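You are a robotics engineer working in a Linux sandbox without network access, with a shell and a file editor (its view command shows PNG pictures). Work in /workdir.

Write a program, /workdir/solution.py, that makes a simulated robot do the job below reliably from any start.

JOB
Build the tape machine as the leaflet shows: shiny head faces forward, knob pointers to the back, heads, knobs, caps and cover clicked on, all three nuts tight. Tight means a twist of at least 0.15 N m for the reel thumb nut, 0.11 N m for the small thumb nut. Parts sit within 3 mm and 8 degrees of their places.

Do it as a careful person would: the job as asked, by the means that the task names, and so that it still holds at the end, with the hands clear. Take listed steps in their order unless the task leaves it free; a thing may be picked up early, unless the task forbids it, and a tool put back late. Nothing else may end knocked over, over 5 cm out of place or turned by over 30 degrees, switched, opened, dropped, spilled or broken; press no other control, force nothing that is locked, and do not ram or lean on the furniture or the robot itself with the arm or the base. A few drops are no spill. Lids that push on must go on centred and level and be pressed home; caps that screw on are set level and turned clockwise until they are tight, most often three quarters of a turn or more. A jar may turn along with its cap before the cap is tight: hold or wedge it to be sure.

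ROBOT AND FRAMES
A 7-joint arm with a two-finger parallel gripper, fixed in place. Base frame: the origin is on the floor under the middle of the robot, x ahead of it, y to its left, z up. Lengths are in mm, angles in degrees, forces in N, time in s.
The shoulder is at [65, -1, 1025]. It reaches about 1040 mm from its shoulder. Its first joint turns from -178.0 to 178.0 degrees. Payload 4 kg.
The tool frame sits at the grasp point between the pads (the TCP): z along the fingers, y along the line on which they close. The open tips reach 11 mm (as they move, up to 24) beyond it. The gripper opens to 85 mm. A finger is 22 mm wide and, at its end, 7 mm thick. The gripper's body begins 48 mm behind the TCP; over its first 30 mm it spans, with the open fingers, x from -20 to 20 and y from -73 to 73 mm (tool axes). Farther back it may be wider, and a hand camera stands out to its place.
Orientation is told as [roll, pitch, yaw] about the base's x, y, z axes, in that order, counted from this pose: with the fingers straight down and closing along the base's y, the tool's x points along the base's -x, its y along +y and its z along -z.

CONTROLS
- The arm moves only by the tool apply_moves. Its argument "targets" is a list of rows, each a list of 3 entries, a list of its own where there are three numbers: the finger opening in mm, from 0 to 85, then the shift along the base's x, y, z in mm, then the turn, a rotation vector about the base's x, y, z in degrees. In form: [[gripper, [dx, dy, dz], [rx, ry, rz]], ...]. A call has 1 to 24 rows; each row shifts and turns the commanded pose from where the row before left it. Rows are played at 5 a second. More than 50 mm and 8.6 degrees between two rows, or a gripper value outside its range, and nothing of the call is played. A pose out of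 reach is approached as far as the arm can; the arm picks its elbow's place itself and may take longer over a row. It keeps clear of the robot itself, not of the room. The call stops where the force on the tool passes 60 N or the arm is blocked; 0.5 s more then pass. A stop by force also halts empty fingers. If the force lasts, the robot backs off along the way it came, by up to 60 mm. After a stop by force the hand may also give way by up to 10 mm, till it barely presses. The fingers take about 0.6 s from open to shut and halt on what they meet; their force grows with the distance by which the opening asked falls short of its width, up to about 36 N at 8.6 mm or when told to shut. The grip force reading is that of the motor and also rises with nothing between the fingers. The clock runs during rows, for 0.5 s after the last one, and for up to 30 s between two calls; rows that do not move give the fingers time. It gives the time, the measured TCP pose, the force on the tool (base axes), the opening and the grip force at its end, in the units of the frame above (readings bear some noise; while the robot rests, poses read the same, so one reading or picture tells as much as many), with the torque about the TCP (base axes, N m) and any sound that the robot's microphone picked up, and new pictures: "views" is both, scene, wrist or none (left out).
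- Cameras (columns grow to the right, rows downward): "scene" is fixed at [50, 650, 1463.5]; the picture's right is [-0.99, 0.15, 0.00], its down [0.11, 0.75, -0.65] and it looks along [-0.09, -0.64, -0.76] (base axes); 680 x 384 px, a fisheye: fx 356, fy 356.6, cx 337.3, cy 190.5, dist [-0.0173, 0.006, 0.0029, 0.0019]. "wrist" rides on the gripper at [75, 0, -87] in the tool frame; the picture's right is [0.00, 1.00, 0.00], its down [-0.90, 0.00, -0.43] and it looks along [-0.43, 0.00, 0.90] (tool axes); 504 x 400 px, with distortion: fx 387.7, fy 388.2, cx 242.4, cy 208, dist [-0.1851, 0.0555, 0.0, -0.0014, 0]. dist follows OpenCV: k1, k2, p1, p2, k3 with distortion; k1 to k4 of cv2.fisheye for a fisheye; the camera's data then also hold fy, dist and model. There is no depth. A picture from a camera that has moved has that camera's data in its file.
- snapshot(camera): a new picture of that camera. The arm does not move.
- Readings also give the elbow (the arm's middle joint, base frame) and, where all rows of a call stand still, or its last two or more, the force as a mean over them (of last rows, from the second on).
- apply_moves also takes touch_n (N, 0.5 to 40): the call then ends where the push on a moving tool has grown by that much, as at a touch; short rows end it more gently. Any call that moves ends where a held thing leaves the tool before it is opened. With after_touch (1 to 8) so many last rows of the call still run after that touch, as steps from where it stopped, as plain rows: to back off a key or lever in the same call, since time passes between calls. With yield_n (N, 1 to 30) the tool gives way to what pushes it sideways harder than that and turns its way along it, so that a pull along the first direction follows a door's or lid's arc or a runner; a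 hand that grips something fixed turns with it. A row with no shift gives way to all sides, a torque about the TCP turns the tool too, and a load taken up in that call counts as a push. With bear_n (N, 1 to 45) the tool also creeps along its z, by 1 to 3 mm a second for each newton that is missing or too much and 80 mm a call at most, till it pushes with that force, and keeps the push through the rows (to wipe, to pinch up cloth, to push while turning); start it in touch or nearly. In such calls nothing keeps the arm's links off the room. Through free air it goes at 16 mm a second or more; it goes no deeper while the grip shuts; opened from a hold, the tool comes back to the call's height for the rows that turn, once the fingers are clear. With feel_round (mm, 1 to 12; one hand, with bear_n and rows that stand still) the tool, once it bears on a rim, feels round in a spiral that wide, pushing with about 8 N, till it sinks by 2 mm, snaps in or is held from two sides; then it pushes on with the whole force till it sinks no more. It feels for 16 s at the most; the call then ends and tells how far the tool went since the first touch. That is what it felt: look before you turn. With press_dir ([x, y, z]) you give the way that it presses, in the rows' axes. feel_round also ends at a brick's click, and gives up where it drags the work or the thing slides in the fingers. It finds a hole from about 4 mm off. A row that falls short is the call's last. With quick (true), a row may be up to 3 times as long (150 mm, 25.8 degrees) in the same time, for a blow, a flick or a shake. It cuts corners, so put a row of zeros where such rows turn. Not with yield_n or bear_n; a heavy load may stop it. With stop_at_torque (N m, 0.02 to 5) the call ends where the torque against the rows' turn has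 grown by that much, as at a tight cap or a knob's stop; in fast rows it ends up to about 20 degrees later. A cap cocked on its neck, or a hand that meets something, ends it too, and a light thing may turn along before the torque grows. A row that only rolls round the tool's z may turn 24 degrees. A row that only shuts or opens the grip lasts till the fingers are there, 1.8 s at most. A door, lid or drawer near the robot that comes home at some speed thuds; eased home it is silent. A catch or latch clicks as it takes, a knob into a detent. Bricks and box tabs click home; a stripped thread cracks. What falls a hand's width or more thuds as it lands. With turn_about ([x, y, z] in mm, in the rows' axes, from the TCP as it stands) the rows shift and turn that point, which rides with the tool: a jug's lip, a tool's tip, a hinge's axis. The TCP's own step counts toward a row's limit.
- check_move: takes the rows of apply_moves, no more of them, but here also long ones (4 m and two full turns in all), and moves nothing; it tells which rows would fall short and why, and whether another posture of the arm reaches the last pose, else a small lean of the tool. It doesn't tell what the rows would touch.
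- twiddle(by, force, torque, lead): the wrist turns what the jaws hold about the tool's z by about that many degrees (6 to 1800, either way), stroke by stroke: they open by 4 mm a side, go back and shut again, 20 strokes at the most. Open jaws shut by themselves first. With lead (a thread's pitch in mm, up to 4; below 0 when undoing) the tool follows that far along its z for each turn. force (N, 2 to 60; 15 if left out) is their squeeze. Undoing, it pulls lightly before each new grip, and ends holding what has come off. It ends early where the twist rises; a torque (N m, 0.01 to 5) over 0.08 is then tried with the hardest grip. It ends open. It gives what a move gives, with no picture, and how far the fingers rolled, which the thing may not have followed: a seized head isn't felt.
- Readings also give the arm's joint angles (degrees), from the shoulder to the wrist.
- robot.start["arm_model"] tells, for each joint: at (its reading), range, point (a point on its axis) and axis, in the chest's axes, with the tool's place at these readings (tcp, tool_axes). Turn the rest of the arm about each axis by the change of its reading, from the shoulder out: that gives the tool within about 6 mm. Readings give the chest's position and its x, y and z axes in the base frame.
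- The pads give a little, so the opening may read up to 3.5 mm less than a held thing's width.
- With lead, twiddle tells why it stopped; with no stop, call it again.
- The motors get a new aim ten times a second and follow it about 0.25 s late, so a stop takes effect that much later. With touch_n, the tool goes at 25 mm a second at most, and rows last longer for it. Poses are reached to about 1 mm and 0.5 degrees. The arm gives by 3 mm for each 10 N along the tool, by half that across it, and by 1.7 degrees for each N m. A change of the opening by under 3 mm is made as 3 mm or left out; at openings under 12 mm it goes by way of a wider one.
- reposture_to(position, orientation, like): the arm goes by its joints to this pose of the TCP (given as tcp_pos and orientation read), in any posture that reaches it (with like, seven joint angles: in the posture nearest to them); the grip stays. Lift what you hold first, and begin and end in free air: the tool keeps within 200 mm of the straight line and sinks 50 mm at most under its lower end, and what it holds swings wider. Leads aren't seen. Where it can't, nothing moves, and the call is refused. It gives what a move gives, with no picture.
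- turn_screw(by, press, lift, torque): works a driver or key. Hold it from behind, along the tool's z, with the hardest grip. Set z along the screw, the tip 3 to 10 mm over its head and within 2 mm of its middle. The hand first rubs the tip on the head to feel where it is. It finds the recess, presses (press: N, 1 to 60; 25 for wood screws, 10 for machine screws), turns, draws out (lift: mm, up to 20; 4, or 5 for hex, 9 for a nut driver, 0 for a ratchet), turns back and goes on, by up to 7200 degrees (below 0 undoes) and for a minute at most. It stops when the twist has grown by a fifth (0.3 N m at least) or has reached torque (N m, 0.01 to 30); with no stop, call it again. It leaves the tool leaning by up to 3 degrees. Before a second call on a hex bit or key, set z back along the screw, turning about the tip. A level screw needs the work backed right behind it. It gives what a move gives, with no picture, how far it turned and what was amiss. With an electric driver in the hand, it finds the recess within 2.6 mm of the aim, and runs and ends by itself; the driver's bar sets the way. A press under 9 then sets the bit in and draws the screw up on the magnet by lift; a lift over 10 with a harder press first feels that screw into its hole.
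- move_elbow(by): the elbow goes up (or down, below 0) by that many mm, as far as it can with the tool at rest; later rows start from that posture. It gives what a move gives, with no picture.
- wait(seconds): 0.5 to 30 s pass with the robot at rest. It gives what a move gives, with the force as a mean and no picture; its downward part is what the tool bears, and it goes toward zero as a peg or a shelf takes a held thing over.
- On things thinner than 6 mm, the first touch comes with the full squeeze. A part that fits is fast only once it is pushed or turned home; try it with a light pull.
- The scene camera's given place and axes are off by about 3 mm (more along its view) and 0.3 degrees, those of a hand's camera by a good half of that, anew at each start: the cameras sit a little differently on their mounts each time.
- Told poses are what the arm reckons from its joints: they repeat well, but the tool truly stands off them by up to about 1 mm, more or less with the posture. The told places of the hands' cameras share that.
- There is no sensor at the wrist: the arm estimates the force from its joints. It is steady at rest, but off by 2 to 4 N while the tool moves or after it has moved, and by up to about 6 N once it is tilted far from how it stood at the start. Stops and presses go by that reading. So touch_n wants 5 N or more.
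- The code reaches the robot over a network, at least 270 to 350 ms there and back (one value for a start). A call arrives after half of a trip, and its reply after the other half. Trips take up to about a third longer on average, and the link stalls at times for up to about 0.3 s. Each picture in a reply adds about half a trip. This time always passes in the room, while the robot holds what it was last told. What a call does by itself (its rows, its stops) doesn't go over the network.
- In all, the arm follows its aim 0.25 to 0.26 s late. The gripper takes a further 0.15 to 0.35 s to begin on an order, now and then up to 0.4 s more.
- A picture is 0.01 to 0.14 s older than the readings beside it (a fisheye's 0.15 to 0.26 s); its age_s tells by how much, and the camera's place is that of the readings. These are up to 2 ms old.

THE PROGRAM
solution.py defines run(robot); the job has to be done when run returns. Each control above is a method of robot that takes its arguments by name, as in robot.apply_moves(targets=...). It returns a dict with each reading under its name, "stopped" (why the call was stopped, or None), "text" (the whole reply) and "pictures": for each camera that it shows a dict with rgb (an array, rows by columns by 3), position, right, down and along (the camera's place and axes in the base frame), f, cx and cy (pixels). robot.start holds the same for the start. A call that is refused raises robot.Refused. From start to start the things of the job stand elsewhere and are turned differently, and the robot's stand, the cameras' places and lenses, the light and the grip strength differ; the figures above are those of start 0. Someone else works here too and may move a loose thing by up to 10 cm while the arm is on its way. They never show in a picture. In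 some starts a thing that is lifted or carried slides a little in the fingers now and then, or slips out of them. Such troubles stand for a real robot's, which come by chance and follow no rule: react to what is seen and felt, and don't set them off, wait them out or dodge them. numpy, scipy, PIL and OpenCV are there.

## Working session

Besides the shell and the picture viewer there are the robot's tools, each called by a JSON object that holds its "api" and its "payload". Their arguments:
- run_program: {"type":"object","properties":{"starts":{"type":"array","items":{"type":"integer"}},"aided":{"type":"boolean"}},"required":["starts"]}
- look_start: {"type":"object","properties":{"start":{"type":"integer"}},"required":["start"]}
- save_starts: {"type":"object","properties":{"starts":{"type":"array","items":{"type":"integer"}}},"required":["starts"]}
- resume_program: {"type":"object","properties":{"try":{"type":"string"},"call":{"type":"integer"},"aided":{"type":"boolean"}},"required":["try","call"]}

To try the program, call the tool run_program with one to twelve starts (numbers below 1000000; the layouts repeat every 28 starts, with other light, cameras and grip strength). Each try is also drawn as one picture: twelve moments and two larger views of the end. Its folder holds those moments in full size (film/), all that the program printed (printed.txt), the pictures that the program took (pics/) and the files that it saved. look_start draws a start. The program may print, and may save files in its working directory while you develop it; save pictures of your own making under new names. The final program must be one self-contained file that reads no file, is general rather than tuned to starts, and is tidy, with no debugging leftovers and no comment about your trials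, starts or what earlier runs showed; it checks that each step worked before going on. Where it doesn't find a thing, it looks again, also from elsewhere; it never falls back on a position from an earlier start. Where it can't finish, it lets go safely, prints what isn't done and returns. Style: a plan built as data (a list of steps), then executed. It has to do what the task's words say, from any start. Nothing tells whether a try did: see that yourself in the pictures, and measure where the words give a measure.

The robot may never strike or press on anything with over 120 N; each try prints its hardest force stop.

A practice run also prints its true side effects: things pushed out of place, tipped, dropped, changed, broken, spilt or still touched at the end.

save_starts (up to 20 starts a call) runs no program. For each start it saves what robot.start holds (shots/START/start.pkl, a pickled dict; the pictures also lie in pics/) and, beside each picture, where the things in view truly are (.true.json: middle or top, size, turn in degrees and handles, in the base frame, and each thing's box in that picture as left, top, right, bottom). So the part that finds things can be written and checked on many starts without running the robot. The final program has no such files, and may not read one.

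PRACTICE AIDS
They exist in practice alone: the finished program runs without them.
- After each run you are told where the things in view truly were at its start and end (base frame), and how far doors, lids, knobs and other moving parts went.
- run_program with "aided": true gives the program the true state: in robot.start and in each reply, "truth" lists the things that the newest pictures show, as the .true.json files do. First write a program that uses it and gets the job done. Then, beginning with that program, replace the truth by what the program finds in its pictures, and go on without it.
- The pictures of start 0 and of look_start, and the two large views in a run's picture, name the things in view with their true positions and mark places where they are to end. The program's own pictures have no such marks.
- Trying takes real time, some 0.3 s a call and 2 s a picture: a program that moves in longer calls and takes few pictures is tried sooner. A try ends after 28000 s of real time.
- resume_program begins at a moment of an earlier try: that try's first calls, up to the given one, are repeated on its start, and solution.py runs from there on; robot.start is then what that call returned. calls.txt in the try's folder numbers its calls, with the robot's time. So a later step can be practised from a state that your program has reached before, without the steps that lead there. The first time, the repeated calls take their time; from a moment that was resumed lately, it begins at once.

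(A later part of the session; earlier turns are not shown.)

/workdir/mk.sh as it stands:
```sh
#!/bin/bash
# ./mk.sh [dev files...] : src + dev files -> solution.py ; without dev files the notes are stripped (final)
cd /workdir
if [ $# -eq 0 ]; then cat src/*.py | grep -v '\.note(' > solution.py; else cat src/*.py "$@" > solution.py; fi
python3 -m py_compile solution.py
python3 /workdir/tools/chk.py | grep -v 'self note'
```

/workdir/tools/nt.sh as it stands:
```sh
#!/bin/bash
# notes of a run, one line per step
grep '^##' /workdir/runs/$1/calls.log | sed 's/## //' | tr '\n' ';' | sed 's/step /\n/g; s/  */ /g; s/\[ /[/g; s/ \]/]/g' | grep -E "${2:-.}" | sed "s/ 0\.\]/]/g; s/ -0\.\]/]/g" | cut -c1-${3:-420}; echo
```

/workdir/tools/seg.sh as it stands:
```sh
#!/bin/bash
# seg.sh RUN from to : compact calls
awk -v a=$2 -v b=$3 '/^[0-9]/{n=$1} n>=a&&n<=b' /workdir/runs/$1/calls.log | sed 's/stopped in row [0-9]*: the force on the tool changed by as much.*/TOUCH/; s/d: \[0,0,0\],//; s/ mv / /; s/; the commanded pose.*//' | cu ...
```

```bash
cd /workdir; tools/nt.sh 035_start616068 'full reel|left reel platter' 1500; tools/nt.sh 035_start616071 'erase|record' 1500; for d in runs/035*; do echo "$d drops $(grep -c -E 'TROUBLE (DROPPED|the part slipped)' $d/calls.log) rough $(grep -E '^## rescue' $d/calls.log | awk '$3>3' | wc -l) $(grep -E '^## TROUBLE' $d/calls.log | grep -v -E 'DROPPED|not stand on|slipped|shifted' | cut -c12-60 | tr '\n' ';')"; done
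```

```text
7, left reel platter;hover reel platter [515.83 411.3 740.] True 0.48 True 0.0;low reel platter [-0.2 -0.12] 0.73;closed 55.1 56;gauge [0.02 -0.25] 0.0 0.7;gauge [-0.41 0.12] 0.0 0.75;deck [0.24 -0.24] 74 0.68;at [0.05 -0.35 -0.03] 0.1;result [0.17 -0.28] 0.0 0.73;
8, full reel;hover full reel [91.28 807.94 740.] True 0.29 False 18.0;low full reel [-0.43 0.2] 0.69;closed 29.7 30;put down [72.75 545.03 781.38] 210.3 24.0 0.0;hover full reel [71.7 550.85 740.] True 0.4 True 0.0;low full reel [-0.21 0.71] 0.66;closed 29.7 30;gauge [-0.3 0.32] 0.0 0.61;gauge [0.4 -0.33] 0.0 0.61;deck [-0.87 0.6] 53 0.72;at [-0.4 -1.11 22.38] 0.3;at [-2.8 -0.7 -0.4] 2.02;result [-0.34 2.67] 0.0 0.69;TROUBLE the full reel does not sit right;guesses [([408.0, 494.0, 821.0], np.float64(1.4))];examined [408.01 494.29 820.94] 0.27 1.27 TRUE [-0. -0.3 1.1] 0;rescue 0.0 128.23 0.0 True;closed 30.0 30;deck [-0.21 -0.24] 30 0.75;result [1.6 -1.46] 0.0 0.68;

2, erase head;hover erase head [662.16 304.61 740.] False 0.39 False 0.0;hover erase head [683.28 379.86 740.] True 0.29 False 12.0;low erase head [0.62 0.31] 0.52;closed 18.8 19;put down [597.73 365.25 768.19] 210.23 12.0 0.0;hover erase head [602.61 368.8 740.] True 0.49 True 0.0;low erase head [-0.16 -0.01] 0.6;closed 18.8 19;gauge [0.18 0.35] 0.22 0.68;gauge [-2.41 0.21] 0.17 0.81;TROUBLE the erase head has shifted in the fingers;put down [609.98 -169.63 766.39] 179.97 0.0 0.0;guesses [([612.0, -172.0, 752.0], np.float64(1.16)), ([454.0, -241.0, 753.0], np.float64(1.09)), ([666.0, -42.0, 812.0], np.float64(0.99))];examined [612.97 -170.56 750.14] 0.67 1.52 TRUE [0. -0.4 -0.1] 0;hover erase head [613.62 -167.88 740.] True 0.43 True 0.0;low erase head [0.02 -0.22] 0.71;closed 18.8 19;gauge [-0.47 0.2] 0.01 0.7;gauge [-2.24 0.07] 0.04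 0.82;TROUBLE the erase head has shifted in the fingers;put down [599.46 -179.61 765.99] 179.98 0.0 0.0;guesses [([602.0, -181.0, 750.0], np.float64(1.34)), ([565.0, -32.0, 808.0], np.float64(0.74)), ([659.0, -21.0, 812.0], np.float64(0.61))];examined [602.02 -181.59 750.3] 0.46 1.59 TRUE [-0. -0.4 -0.3] 0;hover erase head [602.77 -179.01 740.] True 0.46 True 0.0;low erase head [-0.06 0.07] 0.67;closed 18.8 19;gauge [0.2 0.5] 0.24 0.65;gauge [-0.04 -0.03] 0.47 0.8;deck [0.21 -0.12] 119 0.75;at [0.22 0.12 8.18] 0.14;at [3.49 0.12 5.07] 1.9;in grip True [-3.22 -0. 0.07];touch 0.28;press 0.18 True;result [-0.22 -0.12] 0.74 0.67;
2, record head;hover record head [555.3 -123.04 740.] True 0.33 False 36.0;low record head [-0.5 0.6] 0.63;closed 18.0 18;put down [612.38 -202.29 768.02] 121.06 36.0 0.0;hover record head [610.6 -193.73 740.] True 0.4 True 0.0;low record head [0.31 0.36] 0.63;closed 18.8 19;gauge [0.32 0.62] 0.39 0.69;TROUBLE DROPPED;guesses [([555.0, 158.0, 751.0], np.float64(1.43))];examined [555.02 157.3 750.16] 0.56 1.52 TRUE [-0. -0.3 -0.2] 0;hover record head [552.92 158.35 740.] True 0.18 False 42.0;low record head [0.2 -1.12] 0.46;closed 18.8 19;put down [615.46 231.56 766.58] 268.82 42.0 0.0;hover record head [617.7 219.59 740.] True 0.48 True 0.0;low record head [0.06 -0.14] 0.61;closed 18.8 19;gauge [-0.06 0.44] 0.16 0.61;gauge [-1.83 -0.08 -0.01] 0.01 0.67;TROUBLE the record head has shifted in the fingers;put down [580.14 -149.52 765.19] 149.95 0.0 0.0;guesses [([582.0, -150.0, 751.0], np.float64(1.52))];examined [581.66 -150.89 750.21] 1.16 1.61 TRUE [-0.7 -0.1 -0.2] 0;hover record head [583.51 -149.29 740.] True 0.53 True 0.0;low record head [-0.07 0.17] 0.65;closed 18.8 19;gauge [-0.08 0.35] 0.15 0.61;gauge [0.67 0.16] 0.09 0.67;deck [0.14 -0.1] 115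 0.73;at [0.46 -0.05 5.69] 0.22;in grip True [-0.41 -0.1 -0.21];touch -0.02;press -0.02 True;result [-0.02 0.08] 0.16 0.77;

runs/035_start504061 drops 12 rough 1 it is not the guide roller;
runs/035_start504064 drops 8 rough 1 it is not the guide roller;
runs/035_start616065 drops 8 rough 2 it is not the guide roller;
runs/035_start616068 drops 3 rough 0 the full reel does not sit right;
runs/035_start616071 drops 5 rough 0 
runs/035_start616074 drops 7 rough 1 
runs/035_start616077 drops 3 rough 0 
runs/035_start616080 drops 4 rough 0 
```

```bash
cd /workdir; python3 - <<'EOF'
import glob,re,collections,numpy as np
R=collections.defaultdict(list)
for f in sorted(glob.glob('runs/0[23]*/calls.log')):
    if int(f[5:8])<20: continue
    st=None
    for l in open(f):
        if l.startswith('## step'): st=re.sub(r'(left |right )','',l[3:].strip())
        if l.startswith('## result') and st:
            v=[float(x) for x in re.findall(r'-?\d+\.?\d*',l)]
            R[st].append((np.hypot(v[0],v[1]),v[-2],v[-1],f[5:20]))
for k,v in R.items():
    a=np.array([x[:3] for x in v]); o=np.argsort(-a[:,0])[:4]
    print(k,len(v),'gap p50 %.2f'%np.median(a[:,0]),'top',a[o,0].round(1),'turn',np.sort(a[:,1])[-3:].round(1),'edges',np.sort(a[:,2])[:3].round(2))
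EOF
grep -h '^## TROUBLE' runs/02[0-9]*/calls.log runs/03*/calls.log | sed -E 's/(erase|record|playback) head/HEAD/; s/(speed|level) knob/KNOB/; s/(guide roller|rubber pinch roller|small thumb nut|roller cap|head cover|reel platter|full reel|empty reel|reel thumb nut|HEAD|KNOB)/X/' | sort | uniq -c | sort -rn
```

```text
step 2, erase head 67 gap p50 0.30 top [0.8 0.7 0.7 0.7] turn [1.2 1.2 1.4] edges [0.54 0.54 0.56]
step 2, record head 66 gap p50 0.25 top [1.1 0.9 0.6 0.6] turn [1.1 1.2 1.6] edges [0.65 0.67 0.68]
step 2, playback head 63 gap p50 0.26 top [0.8 0.8 0.6 0.6] turn [1.  1.2 1.2] edges [0.67 0.68 0.69]
step 3, speed knob 63 gap p50 0.52 top [1.2 1.2 1.2 1.1] turn [3.9 4.3 6.7] edges [0.53 0.53 0.53]
step 3, level knob 62 gap p50 0.45 top [1.2 1.1 1.  0.9] turn [5.8 6.2 7.6] edges [0.43 0.43 0.48]
step 4, guide roller 118 gap p50 0.73 top [2.7 2.6 2.4 2.3] turn [0. 0. 0.] edges [0.39 0.4  0.41]
step 4, rubber pinch roller 58 gap p50 0.55 top [1.1 1.1 1.  1. ] turn [0. 0. 0.] edges [0.39 0.4  0.41]
step 5, small thumb nut 54 gap p50 0.53 top [1.4 1.2 1.  1. ] turn [0. 0. 0.] edges [0.48 0.5  0.51]
step 5, roller cap 102 gap p50 0.28 top [1.  1.  0.9 0.8] turn [0. 0. 0.] edges [0.4  0.43 0.43]
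step 6, head cover 47 gap p50 0.29 top [1.1 1.  0.9 0.9] turn [0.2 0.3 0.3] edges [0.71 0.74 0.74]
step 7, reel platter 92 gap p50 0.51 top [1.1 1.1 1.1 1.1] turn [0. 0. 0.] edges [0.65 0.66 0.67]
step 8, full reel 47 gap p50 0.41 top [2.7 2.2 1.4 1.3] turn [0. 0. 0.] edges [0.63 0.64 0.64]
step 8, empty reel 46 gap p50 0.56 top [1.5 1.1 1.1 1. ] turn [0. 0. 0.] edges [0.65 0.66 0.66]
step 9, reel thumb nut 91 gap p50 0.36 top [0.9 0.9 0.8 0.8] turn [0. 0. 0.] edges [0.54 0.54 0.57]
    299 ## TROUBLE the X does not stand on the bench
    291 ## TROUBLE DROPPED
     63 ## TROUBLE there is no room to grip the X
     42 ## TROUBLE the part slipped out of the fingers
     36 ## TROUBLE no X is to be seen standing on the bench
     32 ## TROUBLE the X is nowhere to be seen
     29 ## TROUBLE the X could not be taken up
     25 ## TROUBLE it is not the X
     21 ## TROUBLE the X has shifted in the fingers
     18 ## TROUBLE the X is not tight
     16 ## TROUBLE the X is no longer there
     15 ## TROUBLE the fingers did not close on the X
     12 ## TROUBLE something is in the way of the fingers
      8 ## TROUBLE the X does not sit right
      7 ## TROUBLE the arm did not get where it was going
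      3 ## TROUBLE the spot is no longer free
      2 ## TROUBLE the chassis is not where it was
```

```bash
cd /workdir; grep -c -E 'not tight' runs/02[0-9]*/calls.log runs/03*/calls.log | grep -v ':0'; echo; grep -E 'not sit right' runs/02[0-9]*/calls.log runs/03*/calls.log | cut -c1-100; echo; for d in runs/02[0-9]* runs/03*; do [ -f $d/calls.log ] && tools/nt.sh $(basename $d) '^4, .*guide' 3000 | grep -o -E 'deck [^;]*;(at [^;]*;)*result [^;]*;(TROUBLE[^;]*;)?' | python3 -c "
import sys,re,numpy as np
for l in sys.stdin:
    v=[float(x) for x in re.findall(r'-?\d+\.?\d*',l.split('result')[1])[:2]]
    if np.hypot(*v)>1.7: print('$d'[5:],l.strip())
"; done
```

```text
runs/020_start2845/calls.log:9
runs/020_start2851/calls.log:9

runs/020_start2843/calls.log:## TROUBLE the speed knob does not sit right
runs/020_start2843/calls.log:## TROUBLE the level knob does not sit right
runs/020_start2843/calls.log:## TROUBLE the level knob does not sit right
runs/020_start2843/calls.log:## TROUBLE the level knob does not sit right
runs/020_start2843/calls.log:## TROUBLE the level knob does not sit right
runs/020_start2845/calls.log:## TROUBLE the guide roller does not sit right
runs/020_start2851/calls.log:## TROUBLE the guide roller does not sit right
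runs/035_start616068/calls.log:## TROUBLE the full reel does not sit right

020_start2845 deck [0.19 -0.26] 75 0.63;at [0.6 0.34 -0.05] 0.0;result [2.33 1.38] 0.0 0.59;TROUBLE the guide roller does not sit right;
020_start2845 deck [-0.23 -0.84] 28 0.68;result [2.19 0.73] 0.0 0.61;
020_start2851 deck [0.15 -0.01] 98 0.65;at [-0.31 -0.61 24.79] 0.2;at [-0. -0.61 -0.52] 1.14;result [2.2 -1.32] 0.0 0.59;TROUBLE the guide roller does not sit right;
020_start2851 deck [0.41 0.31] 40 0.53;result [-1.74 -1.69] 0.0 0.56;
```

```bash
cd /workdir; tools/seg.sh 029_start616044 678 684 230; echo; for f in $(grep -l 'slipped' runs/01[7-9]*/calls.log runs/02*/calls.log runs/03*/calls.log); do grep -B1 'TROUBLE the part slipped' $f >/dev/null; awk -v f=$(basename $(dirname $f)) '/^## step/{st=$0} /^[0-9]/{pp=p; p=$0} /TROUBLE the part slipped/{print f, st, "|", pp}' $f; done | sed -E 's/## step [0-9], //; s/ t[0-9.]+ mv//; s/F\[.*w/w/; s/_start/:/' | cut -c1-170
```

```text
678 t2363.9 {d: [0.3,0.6,-1.7],g: 34.4,n: 3} -> [123.9,575.8,767.6] [0.1,0.0,-80.0] F[1.1,0.7,-0.1] w34.8 ff0.0 PIC 
## low reel thumb nut [ 0.23 -0.2   0.  ] 0.82
679 t2366.0 {g: 0.0,n: 3} -> [123.9,575.8,767.7] [0.0,0.0,-80.0] F[1.1,0.6,-0.1] w26.8 ff44.1 PIC 
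## closed 26.8 26.4
## gauge [0.03 0.17 0.  ] 0.0 0.81
680 t2367.6 {d: [0.0,0.0,36.0],g: 0.0,n: 3} -> [124.2,575.4,803.6] [0.1,0.0,-80.1] F[0.4,-0.1,-1.8] w26.8 ff43.9 
681 t2369.7 {d: [312.5,-122.6,107.9],g: 0.0,n: 12} -> [207.7,562.8,899.6] [0.1,0.2,-91.1] F[-0.4,0.2,0.0] w0.0 ff35.4 PIC heard: thud | stopped in row 5: the held thing left the tool
682 t2371.7 {g: 34.8,n: 3} -> [207.7,562.8,899.7] [0.1,0.1,-91.0] F[-1.0,0.4,0.2] w34.8 ff0.0 heard: thud,thud
## TROUBLE the part slipped out of the fingers
683 t2375.6 {d: [-33.9,-3.8,18.8],g: 85.0,n: 15} -> [173.4,558.8,917.7] [-0.3,5.2,5.8] F[1.8,1.5,1.1] w85.2 ff0.0 PIC 
684 t2379.0 {d: [22.3,35.7,0.8],g: 85.0,n: 12} -> [196.3,595.0,919.2] [0.2,4.9,-69.1] F[0.0,-1.3,-0.1] w85.2 ff0.1 PIC 

019:2813 head cover | 308 {d: [0.0,0.0,25.0],g: 0.0,n: 2} -> [407.5,316.5,789.9] [-0.2,-0.2,-157.6] w27.9 ff9.7 
019:504022 erase head | 123 {d: [0.0,0.0,25.0],g: 0.0,n: 2} -> [504.4,31.4,794.3] [-2.1,-19.8,47.6] w18.7 ff42.4 
020:2842 small thumb nut | 189 {d: [0.0,0.0,25.0],g: 0.0,n: 2} -> [634.8,-157.0,792.8] [-0.1,0.0,160.4] w22.8 ff34.8 
020:2844 empty reel | 395 {d: [0.0,0.0,25.0],g: 0.0,n: 2} -> [701.5,160.8,805.1] [0.0,0.3,-160.0] w29.6 ff0.1 
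020:2846 record head | 62 {d: [0.0,0.0,25.0],g: 0.0,n: 2} -> [455.7,23.4,791.3] [0.4,0.0,-173.1] w18.1 ff39.6 
020:2848 small thumb nut | 186 {d: [0.0,0.0,25.0],g: 0.0,n: 2} -> [385.8,-231.8,793.3] [0.1,0.3,-160.0] w22.7 ff36.0 
020:2852 left reel platter | 318 {d: [0.0,0.0,25.0],g: 0.0,n: 2} -> [611.2,109.7,786.7] [-0.1,0.1,-109.8] w55.9 ff36.4 
020:2853 left roller cap | 230 {d: [0.0,0.0,25.0],g: 0.0,n: 2} -> [501.2,167.2,791.3] [0.0,0.1,139.8] w17.6 ff45.7 
020:2853 empty reel | 383 {d: [0.0,0.0,25.0],g: 0.0,n: 2} -> [711.2,38.4,804.2] [0.3,-0.1,150.2] w29.2 ff45.4 
020:2853 left reel thumb nut | 413 {d: [0.0,0.0,25.0],g: 0.0,n: 2} -> [107.1,500.9,792.5] [0.2,0.0,-149.7] w23.8 ff2.2 
024:504026 erase head | 55 {d: [0,0,0],g: 0.0,n: 2} -> [639.3,271.7,816.9] [-0.2,65.0,-93.6] w18.8 ff37.9 PIC 
024:504026 empty reel | 748 {d: [0.0,0.0,36.0],g: 0.0,n: 3} -> [802.8,233.1,816.4] [0.0,18.0,-165.3] w29.7 ff38.0 
024:504026 empty reel | 775 {d: [0,0,0],g: 0.0,n: 3} -> [239.9,622.5,779.7] [-0.4,-0.1,-111.4] w29.1 ff37.4 PIC 
024:504030 playback head | 157 {d: [0.0,0.0,36.0],g: 0.0,n: 3} -> [99.9,600.0,803.2] [0.3,-0.3,-152.8] w18.8 ff36.7 
024:504030 left reel platter | 718 {d: [-0.4,-0.5,-10.7],g: 0.0,n: 3} -> [283.6,554.4,869.0] [-0.1,-0.2,-125.6] w54.1 ff35.9 
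024:504034 erase head | 134 {d: [0.0,0.0,36.0],g: 0.0,n: 3} -> [639.5,310.5,804.3] [0.0,0.0,-121.9] w18.8 ff42.4 
024:504034 left roller cap | 592 {d: [0.0,0.0,36.0],g: 0.0,n: 3} -> [518.4,-189.4,804.5] [0.2,-29.9,96.2] w17.2 ff43.3 
024:504034 left roller cap | 609 {d: [0.0,0.0,36.0],g: 0.0,n: 3} -> [584.6,-241.2,804.1] [1.0,-19.7,134.7] w18.0 ff42.9 
026:616026 playback head | 93 {d: [257.6,-314.5,69.8],g: 0.0,n: 15} -> [283.5,414.8,895.1] [0.1,0.1,-89.0] w the measured one
026:616026 left reel thumb nut | 613 {d: [0.0,0.0,36.0],g: 0.0,n: 3} -> [592.7,322.4,806.2] [-0.1,-18.0,137.7] w the measured one
026:616026 left reel thumb nut | 630 {d: [0.0,0.0,36.0],g: 0.0,n: 3} -> [571.0,287.8,804.6] [-3.7,-39.7,147.0] w the measured one
027:616032 record head | 96 {d: [30.4,-51.9,17.9],g: 0.0,n: 19} -> [439.3,182.8,802.9] [-1.1,0.2,-154.2] w the measured one
027:616032 head cover | 549 {d: [188.1,-206.5,-13.0],g: 0.0,n: 21} -> [653.5,-34.5,982.7] [2.9,-30.0,-125.5] w the measured one
027:616032 right reel platter | 831 {d: [-218.3,-117.0,18.7],g: 0.0,n: 11} -> [262.2,516.9,798.8] [0.0,5.9,-141.0] w the measured one
027:616035 record head | 80 {d: [268.3,210.0,93.5],g: 0.0,n: 24} -> [152.4,-579.2,801.3] [0.2,-0.1,77.8] w the measured one
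027:616044 record head | 223 {d: [7.8,-32.4,19.2],g: 0.0,n: 6} -> [579.9,360.5,820.7] [-0.1,-0.3,-175.4] w the measured one
027:616044 record head | 240 {d: [0.0,0.0,36.0],g: 0.0,n: 3} -> [606.1,358.0,805.9] [-6.9,-9.7,-174.7] w the measured one
027:616060 erase head | 109 {d: [-91.4,425.8,70.4],g: 0.0,n: 18} -> [627.5,58.0,802.1] [0.3,-0.2,-146.6] w the measured one
027:616060 right reel thumb nut | 620 {d: [187.7,37.2,107.9],g: 0.0,n: 9} -> [235.3,358.6,898.4] [0.1,0.2,-175.4] w the measured one
028:504048 right reel platter | 430 {d: [-105.6,19.3,18.9],g: 0.0,n: 8} -> [716.3,-268.5,798.5] [0.0,6.2,-179.6] w the measured one
028:504053 playback head | 350 {d: [0.0,0.0,36.0],g: 0.0,n: 3} -> [571.3,250.3,804.0] [2.9,-0.1,143.2] w the measured one
028:616035 playback head | 134 {d: [-79.9,-52.2,89.1],g: 0.0,n: 24} -> [183.3,-470.0,818.2] [2.7,-19.7,51.1] w the measured one
029:504048 playback head | 94 {d: [147.0,-186.3,70.1],g: 0.0,n: 12} -> [427.8,154.0,860.0] [0.2,0.0,-164.6] w the measured one
029:504048 right reel platter | 490 {d: [-66.4,-0.0,18.9],g: 0.0,n: 7} -> [658.3,-267.7,800.1] [-0.2,6.1,125.9] w the measured one
029:504048 right reel platter | 535 {d: [-92.2,177.3,108.0],g: 0.0,n: 15} -> [516.9,-189.2,896.3] [0.1,0.0,-161.6] w the measured one
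029:504048 empty reel | 581 {d: [-77.0,385.5,107.9],g: 0.0,n: 15} -> [518.6,-239.7,827.0] [0.0,0.2,127.5] w the measured one
029:616044 right reel thumb nut | 681 {d: [312.5,-122.6,107.9],g: 0.0,n: 12} -> [207.7,562.8,899.6] [0.1,0.2,-91.1] w the measured one
035:504061 level knob | 180 {d: [64.9,-50.0,13.3],g: 0.0,n: 24} -> [656.1,-185.5,818.9] [-0.1,64.8,-105.9] w the measured one
035:504061 full reel | 627 {d: [0.0,0.0,36.0],g: 0.0,n: 3} -> [577.3,346.0,815.8] [-0.1,-0.2,-160.0] w the measured one
035:504061 full reel | 659 {d: [0.0,0.0,36.0],g: 0.0,n: 3} -> [554.0,189.7,816.4] [-0.3,0.1,-139.6] w the measured one
035:504061 left reel thumb nut | 706 {d: [0.0,0.0,36.0],g: 0.0,n: 3} -> [409.2,-379.2,803.7] [0.2,-0.1,110.3] w the measured one
035:616065 head cover | 424 {d: [0.0,0.0,36.0],g: 0.0,n: 3} -> [430.7,417.3,802.0] [-0.2,0.4,-176.7] w the measured one
035:616071 right reel platter | 540 {d: [-47.8,524.4,75.6],g: 0.0,n: 20} -> [441.8,-89.4,895.3] [0.1,0.1,179.1] w the measured one
035:616071 right reel thumb nut | 640 {d: [20.2,-186.9,68.5],g: 0.0,n: 13} -> [484.6,346.7,803.7] [0.1,0.0,-80.5] w the measured one
```

```bash
cd /workdir; sed -n 32,214p src/10_head.py; cat src/40_fallen.py
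```

```text
def place_of(frame):
    return frame[:3, 3]


def yaw_of(frame):
    return np.degrees(np.arctan2(-frame[0, 1], frame[1, 1]))


def tilt_of(frame):
    return np.degrees(np.arccos(np.clip(frame[2, 2], -1, 1)))


def inverse(frame):
    return np.linalg.inv(frame)


def carry(frame, points):
    """Takes points given in a frame into that frame's parent."""
    return np.asarray(points, float) @ frame[:3, :3].T + frame[:3, 3]


def raised(frame, height):
    return pose(z=height) @ frame


def wrap(angle):
    return (angle + 180.0) % 360.0 - 180.0


def length(vectors):
    return np.linalg.norm(vectors, axis=-1)


def gap(a, b):
    """The level distance between two poses."""
    return length(a[:2, 3] - b[:2, 3])


def turn_between(a, b):
    return Rotation.from_matrix(b[:3, :3] @ a[:3, :3].T).as_rotvec(degrees=True)


def grid(*axes):
    return np.stack(np.meshgrid(*axes, indexing="ij"), -1).reshape(-1, len(axes)).astype(float)


def span(half, step):
    count = int(round(half / step))
    return np.arange(-count, count + 1) * step


# An outline has a row for each of its points: the place, the outward normal,
# and how the colour inside differs from that outside.
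ANY = (0.0, 0.0, 0.0)
LIGHTER = (0.58, 0.58, 0.58)
DARKER = (-0.58, -0.58, -0.58)
YELLOWER = (0.56, 0.24, -0.8)


def circle(radius, z, tint=ANY, x=0.0, y=0.0, count=36):
    angle = np.arange(count) * 2 * np.pi / count
    normal = np.c_[np.cos(angle), np.sin(angle), np.zeros(count)]
    return np.c_[normal * radius + (x, y, z), normal, np.tile(tint, (count, 1))]


def rectangle(left, right, front, back, z, tint=ANY, step=1.5):
    corners = np.array([(left, front, z), (right, front, z), (right, back, z), (left, back, z)], float)
    sides = []
    for a, b in zip(corners, np.roll(corners, -1, 0)):
        count = max(1, int(length(b - a) / step) - 1)
        points = np.linspace(a, b, count + 2)[1:-1]
        normal = np.cross(b - a, (0, 0, 1)) / length(b - a)
        sides.append(np.c_[points, np.tile([*normal, *tint], (count, 1))])
    return np.vstack(sides)


# A tone is the logarithm of red over green, of blue over green and of the brightness, each less that
# of the bench's top close by. A paint is its tone, its tone with a sheen on it, and how far they may be off.
BARE = ((0, 0, -0.6), (0, 0, 0.1), (0.07, 0.08, 0.4))
BLACK = ((0.22, 0.1, -0.8), (0.19, 0.15, -0.25), (0.11, 0.14, 0.35))
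HOLE = ((0.3, -0.5, -1.8), (0.25, 0, -0.4), (0.4, 0.7, 0.5))
STEEL = ((0.23, 0.07, 0.2), (0.17, 0.14, 0.85), (0.1, 0.12, 0.35))
WHITE = ((0.23, 0.09, 0.75), (0.14, 0.17, 1.0), (0.13, 0.12, 0.35))
CREAM = ((0.24, 0.03, 0.55), (0.2, 0.09, 0.9), (0.09, 0.12, 0.35))
BRASS = ((0.44, -0.62, -0.15), (0.38, -0.5, 0.55), (0.1, 0.2, 0.4))
DULL_BRASS = ((0.34, -0.3, -0.3), (0.42, -0.55, 0.3), (0.13, 0.25, 0.45))
YELLOW = ((0.4, -1.1, 0.2), (0.35, -0.55, 0.5), (0.1, 0.22, 0.45))
ORANGE = ((0.73, -0.6, 0.1), (0.6, -0.25, 0.42), (0.12, 0.18, 0.45))
RED = ((1.2, 0.0, -0.15), (0.8, 0.07, 0.25), (0.22, 0.2, 0.45))
DEEP_RED = ((1.5, -0.27, -0.6), (0.8, 0.05, 0.1), (0.3, 0.25, 0.45))
GREEN = ((-0.15, -0.18, -0.05), (-0.11, -0.13, 0.15), (0.07, 0.08, 0.4))
BLUE = ((-0.3, 0.74, -0.05), (-0.07, 0.52, 0.35), (0.16, 0.18, 0.5))
SLATE = ((0.05, 0.23, 0.1), (0.05, 0.22, 0.7), (0.08, 0.08, 0.4))
WOOD = ((0.56, -0.23, -0.1), (0.45, -0.1, 0.3), (0.15, 0.15, 0.5))
DIAL = ((0.25, -0.12, 0.55), (0.24, -0.08, 0.95), (0.12, 0.15, 0.4))


@dataclass
class Look:
    """How a thing looks from above, at a height over its foot."""
    height: float
    step: float     # the grain at which it is sought
    face: tuple     # a paint and the points that show it
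    rim: np.ndarray    # points just beyond it, where the bench shows if it stands apart
    marks: tuple = ()  # more paints with their points

    def patches(self, apart=True):
        """Each paint with its points, and the share of the score that is left if it is not there."""
        return [(*self.face, 0.0)] + [(BARE, self.rim, 0.05)] * apart + [(*mark, 0.3) for mark in self.marks]


def rings(*radii):
    return np.vstack([circle(radius, 0, count=24)[:, :2] for radius in radii])


def border(x, y):
    return rectangle(-x, x, -y, y, 0, step=4.0)[:, :2]


def patch(half_x, half_y, step, x=0.0, y=0.0):
    return grid(span(half_x, step), span(half_y, step)) + (x, y)


def spaced(start, end, step):
    count = max(1, round(length(np.atleast_1d(end - start)) / step))
    return np.linspace(start, end, 2 * count + 1)[1::2]


def prism(corners, low, high, step):
    """A prism's ridges. Each row has a place, a tangent, the normals of the faces that meet there, and a tint."""
    ends = np.roll(corners, -1, 0)
    tangents = np.c_[(ends - corners) / length(ends - corners)[:, None], np.zeros(len(ends))]
    normals = np.cross(tangents, (0, 0, 1))
    rows = []
    for start, end, tangent, normal, before in zip(corners, ends, tangents, normals, np.roll(normals, 1, 0)):
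        rows += [(*point, z, *tangent, *normal, 0, 0, up, *ANY)
                 for point in spaced(start, end, step) for z, up in ((low, -1), (high, 1))]
        rows += [(*start, z, 0, 0, 1, *normal, *before, *ANY) for z in spaced(low, high, step)]
    return np.array(rows)


def drawn(outline, normal):
    """An outline on a flat face, as ridges that have only the one normal."""
    return np.c_[outline[:, :3], np.cross(normal, outline[:, 3:6]),
                 np.tile((*normal, 0, 0, 0), (len(outline), 1)), outline[:, 6:]]


def spots(points, z, up):
    """Points on a level face, each with that face's normal."""
    return np.c_[points, np.tile((z, 0, 0, up), (len(points), 1))]


@dataclass
class Solid:
    """How a thing looks from any side."""
    ridges: np.ndarray
    skin: list       # paints with the spots that show them
    details: list    # the same for what tells its sides apart, each with a weight; below 0 for a paint that is absent


def solid(corners, heights, paints, inside, top=(), bottom=(), details=()):
    """A prism with paints on its top, wall and bottom, seen at the points inside, and with outlines on its ends."""
    low, high = heights
    ridges = prism(corners, low, high, 3.0 if np.abs(corners).max() < 20 else 6.0)
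    wall = ridges[ridges[:, 11] == -1]
    wall = np.c_[wall[:, :2], low + (high - low) * np.resize((0.3, 0.7, 0.5), len(wall)), wall[:, 6:9]]
    marks = [drawn(outline, (0, 0, up)) for outlines, up in ((top, 1), (bottom, -1)) for outline in outlines]
    return Solid(np.vstack([ridges] + marks), list(zip(paints, (spots(inside, high, 1), wall, spots(inside, low, -1)))),
                 list(details))


def disc(radius, count=20):
    return circle(radius, 0, count=count)[:, :2]


def bore(radius, z, x=0.0):
    return circle(radius, z, DARKER, x, count=12)


def hole(z, up):
    return HOLE, spots(disc(1, 4), z, up), 1




# ---------------------------------------------------------------- parts that lie any way up

QUARTER_TURNS = Rotation.create_group("O")


class Likeness:
    """Scores many poses of a part at once against one view, by its ridges and its paints."""

    def __init__(self, view, shape):
        def shown(paint):
            return (likeness(view.tone, (*paint[:2], np.multiply(paint[2], (1.25, 1.25, 2)))) - 0.5) * view.clear

        self.view, self.ridges = view, shape.ridges
        self.skin = [(shown(paint), points) for paint, points in shape.skin]
        self.details = [(shown(paint) * weight, points) for paint, points, weight in shape.details]

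    def facing(self, frames, places, normals):
        """For each pose and place, the cosine between its normal and the way to the camera."""
        eyes = np.einsum("hji,hj->hi", frames[:, :3, :3], self.view.eye - frames[:, :3, 3])
        return (eyes @ normals.T - (places * normals).sum(1)) / length(eyes)[:, None]

    def pixels(self, frames, places):
        return self.view.project(np.einsum("nij,nj->ni", frames[:, :3, :3], places) + frames[:, :3, 3])

    def of_ridges(self, frames, blur):
        view = self.view
        places, tangents, first, second, tints = np.split(self.ridges, 5, axis=1)
        a, b = self.facing(frames, places, first), self.facing(frames, places, second)
        inner = (a > 0) & (b > 0) & ((first * second).sum(1) < 0.5)
        which, row = np.nonzero(np.where(second.any(1), ((a > 0) != (b > 0)) | inner, a > 0.25))
        pixels = self.pixels(frames[which], places[row])
        along = self.pixels(frames[which], places[row] + 0.1 * tangents[row]) - pixels
        weight = np.minimum(10 * length(along) * length(view.eye - frames[which, :3, 3]) / view.told["f"], 1)
        weight *= sample(view.clear, pixels)
        strength = view.strength(pixels, along[:, ::-1] * (-blur, blur) / (length(along)[:, None] + 1e-9), tints[row])
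        evidence = (strength - np.where(inner[which, row], 0.15, 0.3)) * weight
        return 2.5 * np.bincount(which, evidence, len(frames)) / (second[:, 2] != 0).sum()

    def of_paints(self, frames, patches):
        """How well some paints show, and how much of them faces the camera."""
        total, weight = np.zeros((2, len(frames)))
        for shown, points in patches:
            cosines = self.facing(frames, points[:, :3], points[:, 3:])
            which, row = np.nonzero(cosines > 0.15)
            if len(which):
                share = cosines[which, row] / len(points)
                seen = sample(shown, self.pixels(frames[which], points[row, :3]))
                total += np.bincount(which, share * seen, len(frames))
                weight += np.bincount(which, share, len(frames))
        return total, weight

    def of(self, frames, blur):
        skin, weight = self.of_paints(frames, self.skin)
        return self.of_ridges(frames, blur) + skin / (weight + 1e-3) + 0.3 * self.of_paints(frames, self.details)[0]


def lying(views, kind, near, floor, effort=1.0):
    """The pose of a part that lies any way up near a point, on a floor or over it, and its score."""
    chance = np.random.default_rng(0)
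    judges = [Likeness(view, kind.solid) for view in views]
    scale = np.mean([view.told["f"] / length(view.eye - near) for view in views])
    spread = 4 + kind.radius / 4

    def judge(turns, centres, blur):
        """The poses, their centres and their scores; resting on the floor counts for a little."""
        frames = np.tile(np.eye(4), (len(centres), 1, 1))
        frames[:, :3, :3] = turns.as_matrix()
        lowest = floor - (frames[:, 2, :3] @ (kind.body[::3] - kind.centre).T).min(1)
        centres = np.c_[centres[:, :2], np.maximum(centres[:, 2], lowest)]
        frames[:, :3, 3] = centres - frames[:, :3, :3] @ kind.centre
        scores = np.mean([each.of(frames, max(1.0, blur * scale)) for each in judges], 0)
        return frames, centres, scores - 0.05 * np.minimum(centres[:, 2] - lowest, 3) / 3

    def climb(turns, centres, stride):
        """Lets each guess wander uphill in ever smaller steps, and drops the worst on the way."""
        for step in np.geomspace(stride, 0.2, 13):
            brood = max(16, int(800 * effort) // len(centres))
            parent = np.repeat(np.arange(len(centres)), brood)
            size = step * chance.uniform(0.2, 1, (len(parent), 1)) * (np.arange(len(parent)) % brood > 0)[:, None]
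            spin = chance.normal(0, 1.3 / kind.radius, (len(parent), 3))
            spin[chance.random(len(parent)) < 0.3, :2] = 0
            turns = Rotation.from_rotvec(size * spin) * turns[parent]
            frames, centres, scores = judge(
                turns, centres[parent] + size * chance.normal(0, 0.8, (len(parent), 3)), 1.2 * step)
            best = scores.reshape(-1, brood).argmax(1) + np.arange(0, len(parent), brood)
            best = best[np.argsort(-scores[best])][:max(3, int(0.8 * len(best)))]
            turns, centres = turns[best], centres[best]
        return scores[best[0]], frames[best[0]], turns, centres

    count = int(3000 * effort)
    askew = chance.random(count) < 0.4
    angles = np.c_[90 * chance.integers(0, 4, (count, 2)), chance.uniform(0, 360, count)]
    angles[askew, :2] += chance.normal(0, 25, (askew.sum(), 2))
    turns = Rotation.from_euler("zyz", angles, degrees=True)
    centres = near + chance.normal(0, spread, (count, 3))
    centres[~askew, 2] = floor
    _, centres, scores = judge(turns, centres, 0.8 * spread)
    best = np.argsort(-scores)[:int(60 * effort)]
    result = climb(turns[best], centres[best], 0.6 * spread)
    for _ in range(int(2 * effort)):
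        turns, centres = result[2:]
        turned = Rotation.concatenate([turns[0] * QUARTER_TURNS, turns[1] * QUARTER_TURNS])
        result = max(result, climb(turned, np.repeat(centres[:2], 24, 0), 1.5), key=lambda each: each[0])
    return result[1], result[0]


def blotches(views, kind, level, middle, reach):
    """The places at a level where the views agree on a part's colours, each with its score."""
    axis = span(reach, 3.0)
    places = grid(axis + middle[0], axis + middle[1], [level]).reshape(len(axis), len(axis), 3)
    paints = list(dict.fromkeys(paint for paint, _ in kind.solid.skin))
    colour = sum(paint_maps([view], paints, places).max(0) for view in views)
    colour = (colour / np.maximum(sum(view.shows(places) for view in views), 1)) ** 2
    score = cv2.GaussianBlur(colour, (0, 0), kind.radius / 7) - cv2.GaussianBlur(colour, (0, 0), kind.radius / 2.5)
    peaks = (score > 0.03) & (score == cv2.dilate(score, np.ones((int(kind.radius / 1.5) | 1,) * 2)))
    return list(zip(places[peaks], score[peaks]))
```

```bash
cd /workdir; sed -n 18,301p src/30_view.py
```

```text
def sample(image, pixels):
    """The image's values at any array of pixel places; zero outside of it."""
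    flat = pixels.reshape(-1, 2).astype(np.float32)
    rows = np.resize(flat, (-(-len(flat) // 1024), 1024, 2))
    values = cv2.remap(image, rows, None, cv2.INTER_LINEAR)
    return values.reshape(rows.size // 2, -1)[:len(flat)].reshape(pixels.shape[:-1] + image.shape[2:])


def tones(rgb):
    logs = np.log(rgb + 4)
    return np.stack([logs[..., 0] - logs[..., 1], logs[..., 2] - logs[..., 1], logs.mean(-1)], -1)


def likeness(tone, paint):
    plain, sheen, spread = np.float32(paint)
    offset, way = (tone - plain) / spread, (sheen - plain) / spread
    offset -= np.clip(offset @ way / (way @ way), 0, 1)[..., None] * way
    return 1 / (1 + 0.25 * (offset * offset).sum(-1) ** 2)


def bench_tone(views):
    """The tone of the bench's top in today's light: the greenest of the common tones."""
    seen = np.vstack([tones(view.rgb)[view.clear > 0] for view in views])[::53]
    tried = seen[::len(seen) // 400]
    counts = KDTree(seen[:, :2]).query_ball_point(tried[:, :2], 0.04, return_length=True)
    tone = min(tried[counts > 0.25 * counts.max()], key=lambda each: 2 * each[0] + each[1])
    for reach in (0.08, 0.08, 0.06, 0.06):
        tone = np.median(seen[length(seen[:, :2] - tone[:2]) < reach], 0)
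    return tone


class View:
    """A picture of the hand camera.

    `lens` is shared by all views and corrects the camera's told data: its place (3),
    its axes (3), its focal length, its centre (2) and its distortion.
    """

    def __init__(self, picture, lens, hand, opening):
        self.told, self.lens, self.hand = picture, lens, hand
        u, _, v = np.linalg.svd([self.told[axis] for axis in ("right", "down", "along")])
        self.axes = u @ v
        self.rgb = cv2.GaussianBlur(np.asarray(self.told["rgb"], np.float32), (0, 0), 0.7)
        self.tone = None
        self.clear = np.zeros(self.rgb.shape[:2], np.float32)
        self.clear[4:-4, 4:-4] = 1
        fingers = [grid(*np.linspace(low - 1, high + 1, 4).T) for low, high in finger_boxes(opening)]
        self.clear = self.without(carry(hand, points) for points in fingers).clear

    def without(self, bodies):
        """The view less what lies behind some convex bodies, each given by its points."""
        view = copy(self)
        view.clear = self.clear.copy()
        for points in bodies:
            pixels = self.project(points)
            pixels = pixels[pixels[:, 0] > -999]
            if len(pixels) > 2:
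                cv2.fillConvexPoly(view.clear, cv2.convexHull(pixels.round().astype(np.int32)), 0)
        return view

    def balance(self, bench):
        """Takes the light's colour and its shadows out of the picture's tones."""
        tone = tones(self.rgb) - np.float32(bench)
        weight = ((length(tone[..., :2]) < 0.1) * self.clear)[..., None]
        ground = np.zeros(3, np.float32)
        for blur in (61, 15):
            ground = ((cv2.blur(cv2.blur(tone * weight, (blur, blur)), (blur, blur)) + 0.02 * ground)
                      / (cv2.blur(cv2.blur(weight, (blur, blur)), (blur, blur))[..., None] + 0.02))
        self.tone = tone - ground * np.float32([0.5, 0.5, 1])
        return self

    def footprint(self, level):
        """The middle of what the picture shows at a level, and about how far that reaches."""
        distance = (self.eye[2] - level) / max(-self.axes[2, 2], 0.5)
        return (self.eye + distance * self.axes[2])[:2], 0.95 * distance

    @property
    def eye(self):
        return self.told["position"] + self.lens[:3] @ self.axes

    def project(self, points, lens=None):
        lens, told = self.lens if lens is None else lens, self.told
        axes = cv2.Rodrigues(np.radians(lens[3:6]))[0] @ self.axes
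        local = (points - (told["position"] + lens[:3] @ self.axes)) @ axes.T
        depth = np.maximum(local[..., 2], 1e-3)
        x, y = local[..., 0] / depth, local[..., 1] / depth
        r2 = x * x + y * y
        k1, k2, p1, p2, k3 = told["dist"]
        bend = 1 + r2 * (k1 + lens[9] / 100 + r2 * (k2 + r2 * k3))
        zoom = 1 + lens[6] / 100
        pixels = np.stack([
            (x * bend + 2 * p1 * x * y + p2 * (r2 + 2 * x * x)) * told["f"] * zoom + told["cx"] + lens[7],
            (y * bend + 2 * p2 * x * y + p1 * (r2 + 2 * y * y)) * told["fy"] * zoom + told["cy"] + lens[8]], -1)
        pixels[r2 > 2.5] = -1000
        return pixels

    def shows(self, points):
        return sample(self.clear, self.project(points)) > 0.99

    def trace(self, outline, frame, lens=None):
        """The outline's pixels and its outward normals in the picture."""
        pixels = self.project(carry(frame, outline[:, :3]), lens)
        along = self.project(carry(frame, outline[:, :3] + 0.1 * np.cross((0, 0, 1), outline[:, 3:6])), lens) - pixels
        normals = np.c_[-along[:, 1], along[:, 0]]
        return pixels, normals / (length(normals)[:, None] + 1e-9)

    def edges(self, outline, frame, reach, lens=None):
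        """The edges within `reach` pixels of an outline: which points have one, where, and its normal."""
        pixels, normals = self.trace(outline, frame, lens)
        offsets = span(reach + 0.5, 0.1)
        across = pixels[:, None] + offsets[:, None] * normals[:, None]
        fall = -10 * gaussian_filter1d(sample(self.rgb, across), 5, axis=1, order=1, mode="nearest")
        strength = contrast(fall, outline[:, None, 6:])
        best = strength.argmax(1)
        found = ((strength.max(1) > 4) & (np.abs(offsets[best]) < reach)
                 & (sample(self.clear, across).min(1) > 0.99))
        return found, across[np.arange(len(best)), best][found], normals[found]

    def strength(self, pixels, across, tints):
        """How clear an edge (0 to 1) runs through each of some pixels, square to a step across it."""
        along = across[:, ::-1] * (1, -1)
        inside, outside = sample(self.rgb, pixels - across), sample(self.rgb, pixels + across)
        clutter = length(sample(self.rgb, pixels - along) - sample(self.rgb, pixels + along))
        strength = np.maximum(contrast(inside - outside, tints) - clutter, 0)
        return strength / (strength + 6 + 0.04 * length(inside + outside))

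    def match(self, outline, frame, shifts, blur=1.0):
        """For each level shift of an outline, how well edges lie along it (0 to 1)."""
        _, normals = self.trace(outline, frame)
        pixels = self.project(carry(frame, outline[:, :3]) + np.c_[shifts, np.zeros(len(shifts))][:, None])
        shown = sample(self.clear, pixels) > 0.99
        strength = self.strength(pixels, normals * blur, outline[:, 6:])
        return (strength * shown).sum(1) / np.maximum(shown.sum(1), 0.6 * len(outline))

    def best_match(self, outline, frame, shifts, turns, blur=1.0):
        """The best match of an outline among some shifts and turns of a pose, and its score."""
        scores = np.array([self.match(outline, frame @ pose(yaw=turn), shifts, blur) for turn in turns])
        turn, shift = np.unravel_index(scores.argmax(), scores.shape)
        return pose(*shifts[shift]) @ frame @ pose(yaw=turns[turn]), scores.max()

    def search(self, outline, frame, reach, step, turns):
        blur = max(1.0, 0.7 * step * self.told["f"] / length(self.eye - place_of(frame)))
        return self.best_match(outline, frame, grid(span(reach, step), span(reach, step)), turns, blur)

    def score(self, outline, frame):
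        return self.match(outline, frame, np.zeros((1, 2)))[0]


def contrast(difference, tint):
    return np.where(tint.any(-1), (difference * tint).sum(-1), length(difference))


def misfit(view, points, edges, lens=None):
    """How far points lie off their edges, with stray edges counting little."""
    found, pixels, normals = edges
    error = ((view.project(points[found], lens) - pixels) * normals).sum(1) / 0.4
    return np.sign(error) * np.sqrt(np.log1p(error * error))


def refine(views, outline, frame, spread, reaches=(3.0, 2.0, 1.5)):
    """Draws an outline on to the edges in some views.

    `spread` tells how far each argument of pose() may be off; at zero it is held.
    """
    spread = np.array(spread, float)
    change = np.zeros(len(spread))
    for reach in reaches:
        edges = [view.edges(outline, frame @ pose(*change * spread), reach) for view in views]

        def errors(trial):
            points = carry(frame @ pose(*trial * spread), outline[:, :3])
            return np.concatenate([misfit(view, points, e) for view, e in zip(views, edges)] + [trial])

        change = least_squares(errors, change, max_nfev=15).x
    return frame @ pose(*change * spread)


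def calibrate(views, deck, lens):
    """Fits the lens (in place) and the deck's pose to views of the deck from all round."""
    lens_spread = np.array([2, 2, 2, 0.2, 0.2, 0.2, 1, 1.5, 1.5, 0.5])
    arm_spread = np.array([0.2, 0.2, 0.2, 0.03, 0.03, 0.03])

    def unpack(values):
        lenses = [values[4:14] + np.r_[slack * arm_spread, np.zeros(4)] for slack in values[14:].reshape(-1, 6)]
        return deck @ pose(*values[:4]), lenses

    values = np.r_[np.zeros(4), lens, np.zeros(6 * len(views))]
    for reach in (7.0, 4.0, 2.5, 1.5):
        frame, lenses = unpack(values)
        edges = [view.edges(DECK_OUTLINE, frame, reach, own) for view, own in zip(views, lenses)]

        def errors(trial):
            frame, lenses = unpack(trial)
            points = carry(frame, DECK_OUTLINE[:, :3])
            priors = [[(frame[2, 3] - DECK_Z) / 0.3], trial[4:14] / lens_spread, trial[14:]]
            return np.concatenate([misfit(view, points, e, own) for view, e, own in zip(views, edges, lenses)]
                                  + priors)

        values = least_squares(errors, values, max_nfev=10).x
    lens[:] = values[4:14]
    return unpack(values)[0]


def paint_maps(views, paints, places):
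    """For each paint, how well any of the views shows it at some places."""
    maps = np.zeros((len(paints), *places.shape[:-1]), np.float32)
    for view in views:
        pixels = view.project(places)
        tone, shown = sample(view.tone, pixels), sample(view.clear, pixels)
        maps = np.maximum(maps, [likeness(tone, paint) * shown for paint in paints])
    return maps


def scan(views, look, level, middle, reach, turns=(0.0,), least=0.2):
    """The poses within reach of a middle where the views show a look, each with its score, best first."""
    patches = look.patches()
    margin = int(max(length(points).max() for _, points, _ in patches) / look.step) + 1
    axis = span(reach + margin * look.step, look.step)
    places = grid(axis + middle[0], axis + middle[1], [level + look.height]).reshape(len(axis), len(axis), 3)
    maps = paint_maps(views, [paint for paint, _, _ in patches], places)
    scores = np.ones((len(turns), *maps.shape[1:]), np.float32)
    for score, turn in zip(scores, turns):
        for shown, (_, points, floor) in zip(maps, patches):
            kernel = np.zeros((2 * margin + 1,) * 2, np.float32)
            cells = np.round(points @ pose(yaw=turn)[:2, :2].T / look.step).astype(int) + margin
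            np.add.at(kernel, tuple(cells.T), 1 / len(points))
            score *= floor + (1 - floor) * cv2.filter2D(shown, -1, kernel, borderType=cv2.BORDER_CONSTANT)
    best = scores.max(0)
    peaks = np.argwhere((best > least) & (best == cv2.dilate(best, np.ones((margin | 1,) * 2))))
    found = [(pose(*places[i, j, :2], level, turns[scores[:, i, j].argmax()]), best[i, j]) for i, j in peaks]
    return sorted(found, key=lambda each: -each[1])


def resemblance(view, look, frame, apart=True):
    """How well a view shows a look at a pose."""
    score = 1.0
    for paint, points, floor in look.patches(apart):
        places = carry(frame, np.c_[points, np.full(len(points), look.height)])
        score *= floor + (1 - floor) * paint_maps([view], [paint], places).mean()
    return score


def sharpen(view, kind, frame):
    """A part's exact pose near a rough one, and how well its edges fit there."""
    if kind.symmetry == 360:
        frame, _ = view.search(kind.outline, frame, 6, 1.2, span(180, 8))
    turns = span(min(8, 150 / kind.radius), 40 / kind.radius) if kind.symmetry else (0.0,)
    frame, _ = view.search(kind.outline, frame, 4 if kind.symmetry else 6, 0.8, turns)
    frame = refine([view], kind.outline, frame, (2, 2, 0, 5 * bool(kind.symmetry)), (2.0, 1.5))
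    return frame, view.score(kind.outline, frame)


def refit(views, kind, frame, reaches=(5.0, 3.0, 2.0, 1.5)):
    """Draws a part's pose on to its edges in some views from close by, and tells how well they then fit."""
    frame = refine(views, kind.edges(frame, views[-1].eye), frame, (2, 2, 0, 5 * bool(kind.symmetry)), reaches)
    return frame, np.mean([view.score(kind.edges(frame, view.eye), frame) for view in views])


def gauge(view, kind, frame):
    """The pose of a part between the fingers, near a supposed one, and how well its edges fit there."""
    outline = kind.edges(frame, view.eye)
    shifts = grid(span(9, 0.4), span(1.2, 0.4)) @ view.hand[:2, :2].T
    frame, _ = view.best_match(outline, frame, shifts, span(24 * kind.has_pointer, 3))
    frame = refine([view], outline, frame, (1, 1, 0, 3 * bool(kind.symmetry)), (2.0, 1.5))
    return frame, view.score(outline, frame)


def which_twin(high, low, frame):
    """Tells a guide roller from the small nut in views from two heights; gives the kind and its pose."""
    (roller, as_roller), (nut, as_nut) = (refit([high, low], kind, sharpen(high, kind, frame)[0])
                                          for kind in (GUIDE_ROLLER, SMALL_NUT))
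    return (GUIDE_ROLLER, roller) if as_roller > as_nut + 0.04 else (SMALL_NUT, nut)


def spot(view, kind):
    """The parts of a kind that stand on the bench in a view: each one's pose and score."""
    look, oblong = kind.look, kind.symmetry == 180
    rough = scan([view], replace(look, marks=()) if kind.symmetry else look, BENCH_Z, *view.footprint(BENCH_Z),
                 np.arange(0, 180, 5.0) if oblong else (0.0,))
    for frame, _ in rough[:kind.count + 3]:
        frame, edges = sharpen(view, kind, frame)
        paint = resemblance(view, look, frame)
        if edges > 0.42 and paint > 0.15:
            yield frame, np.sqrt(paint) * edges ** 2
```

```bash
cd /workdir; ./mk.sh; cp solution.py solution_036.py; rm -rf src_036; cp -r src src_036; wc -l solution.py; awk 'length>120' solution.py; grep -n -i -E 'note\(|truth|pickle|open\(|debug|todo' solution.py; python3 -m pyflakes solution.py 2>&1 | head
```

```text
1987 solution.py
python3.13: No module named pyflakes
```

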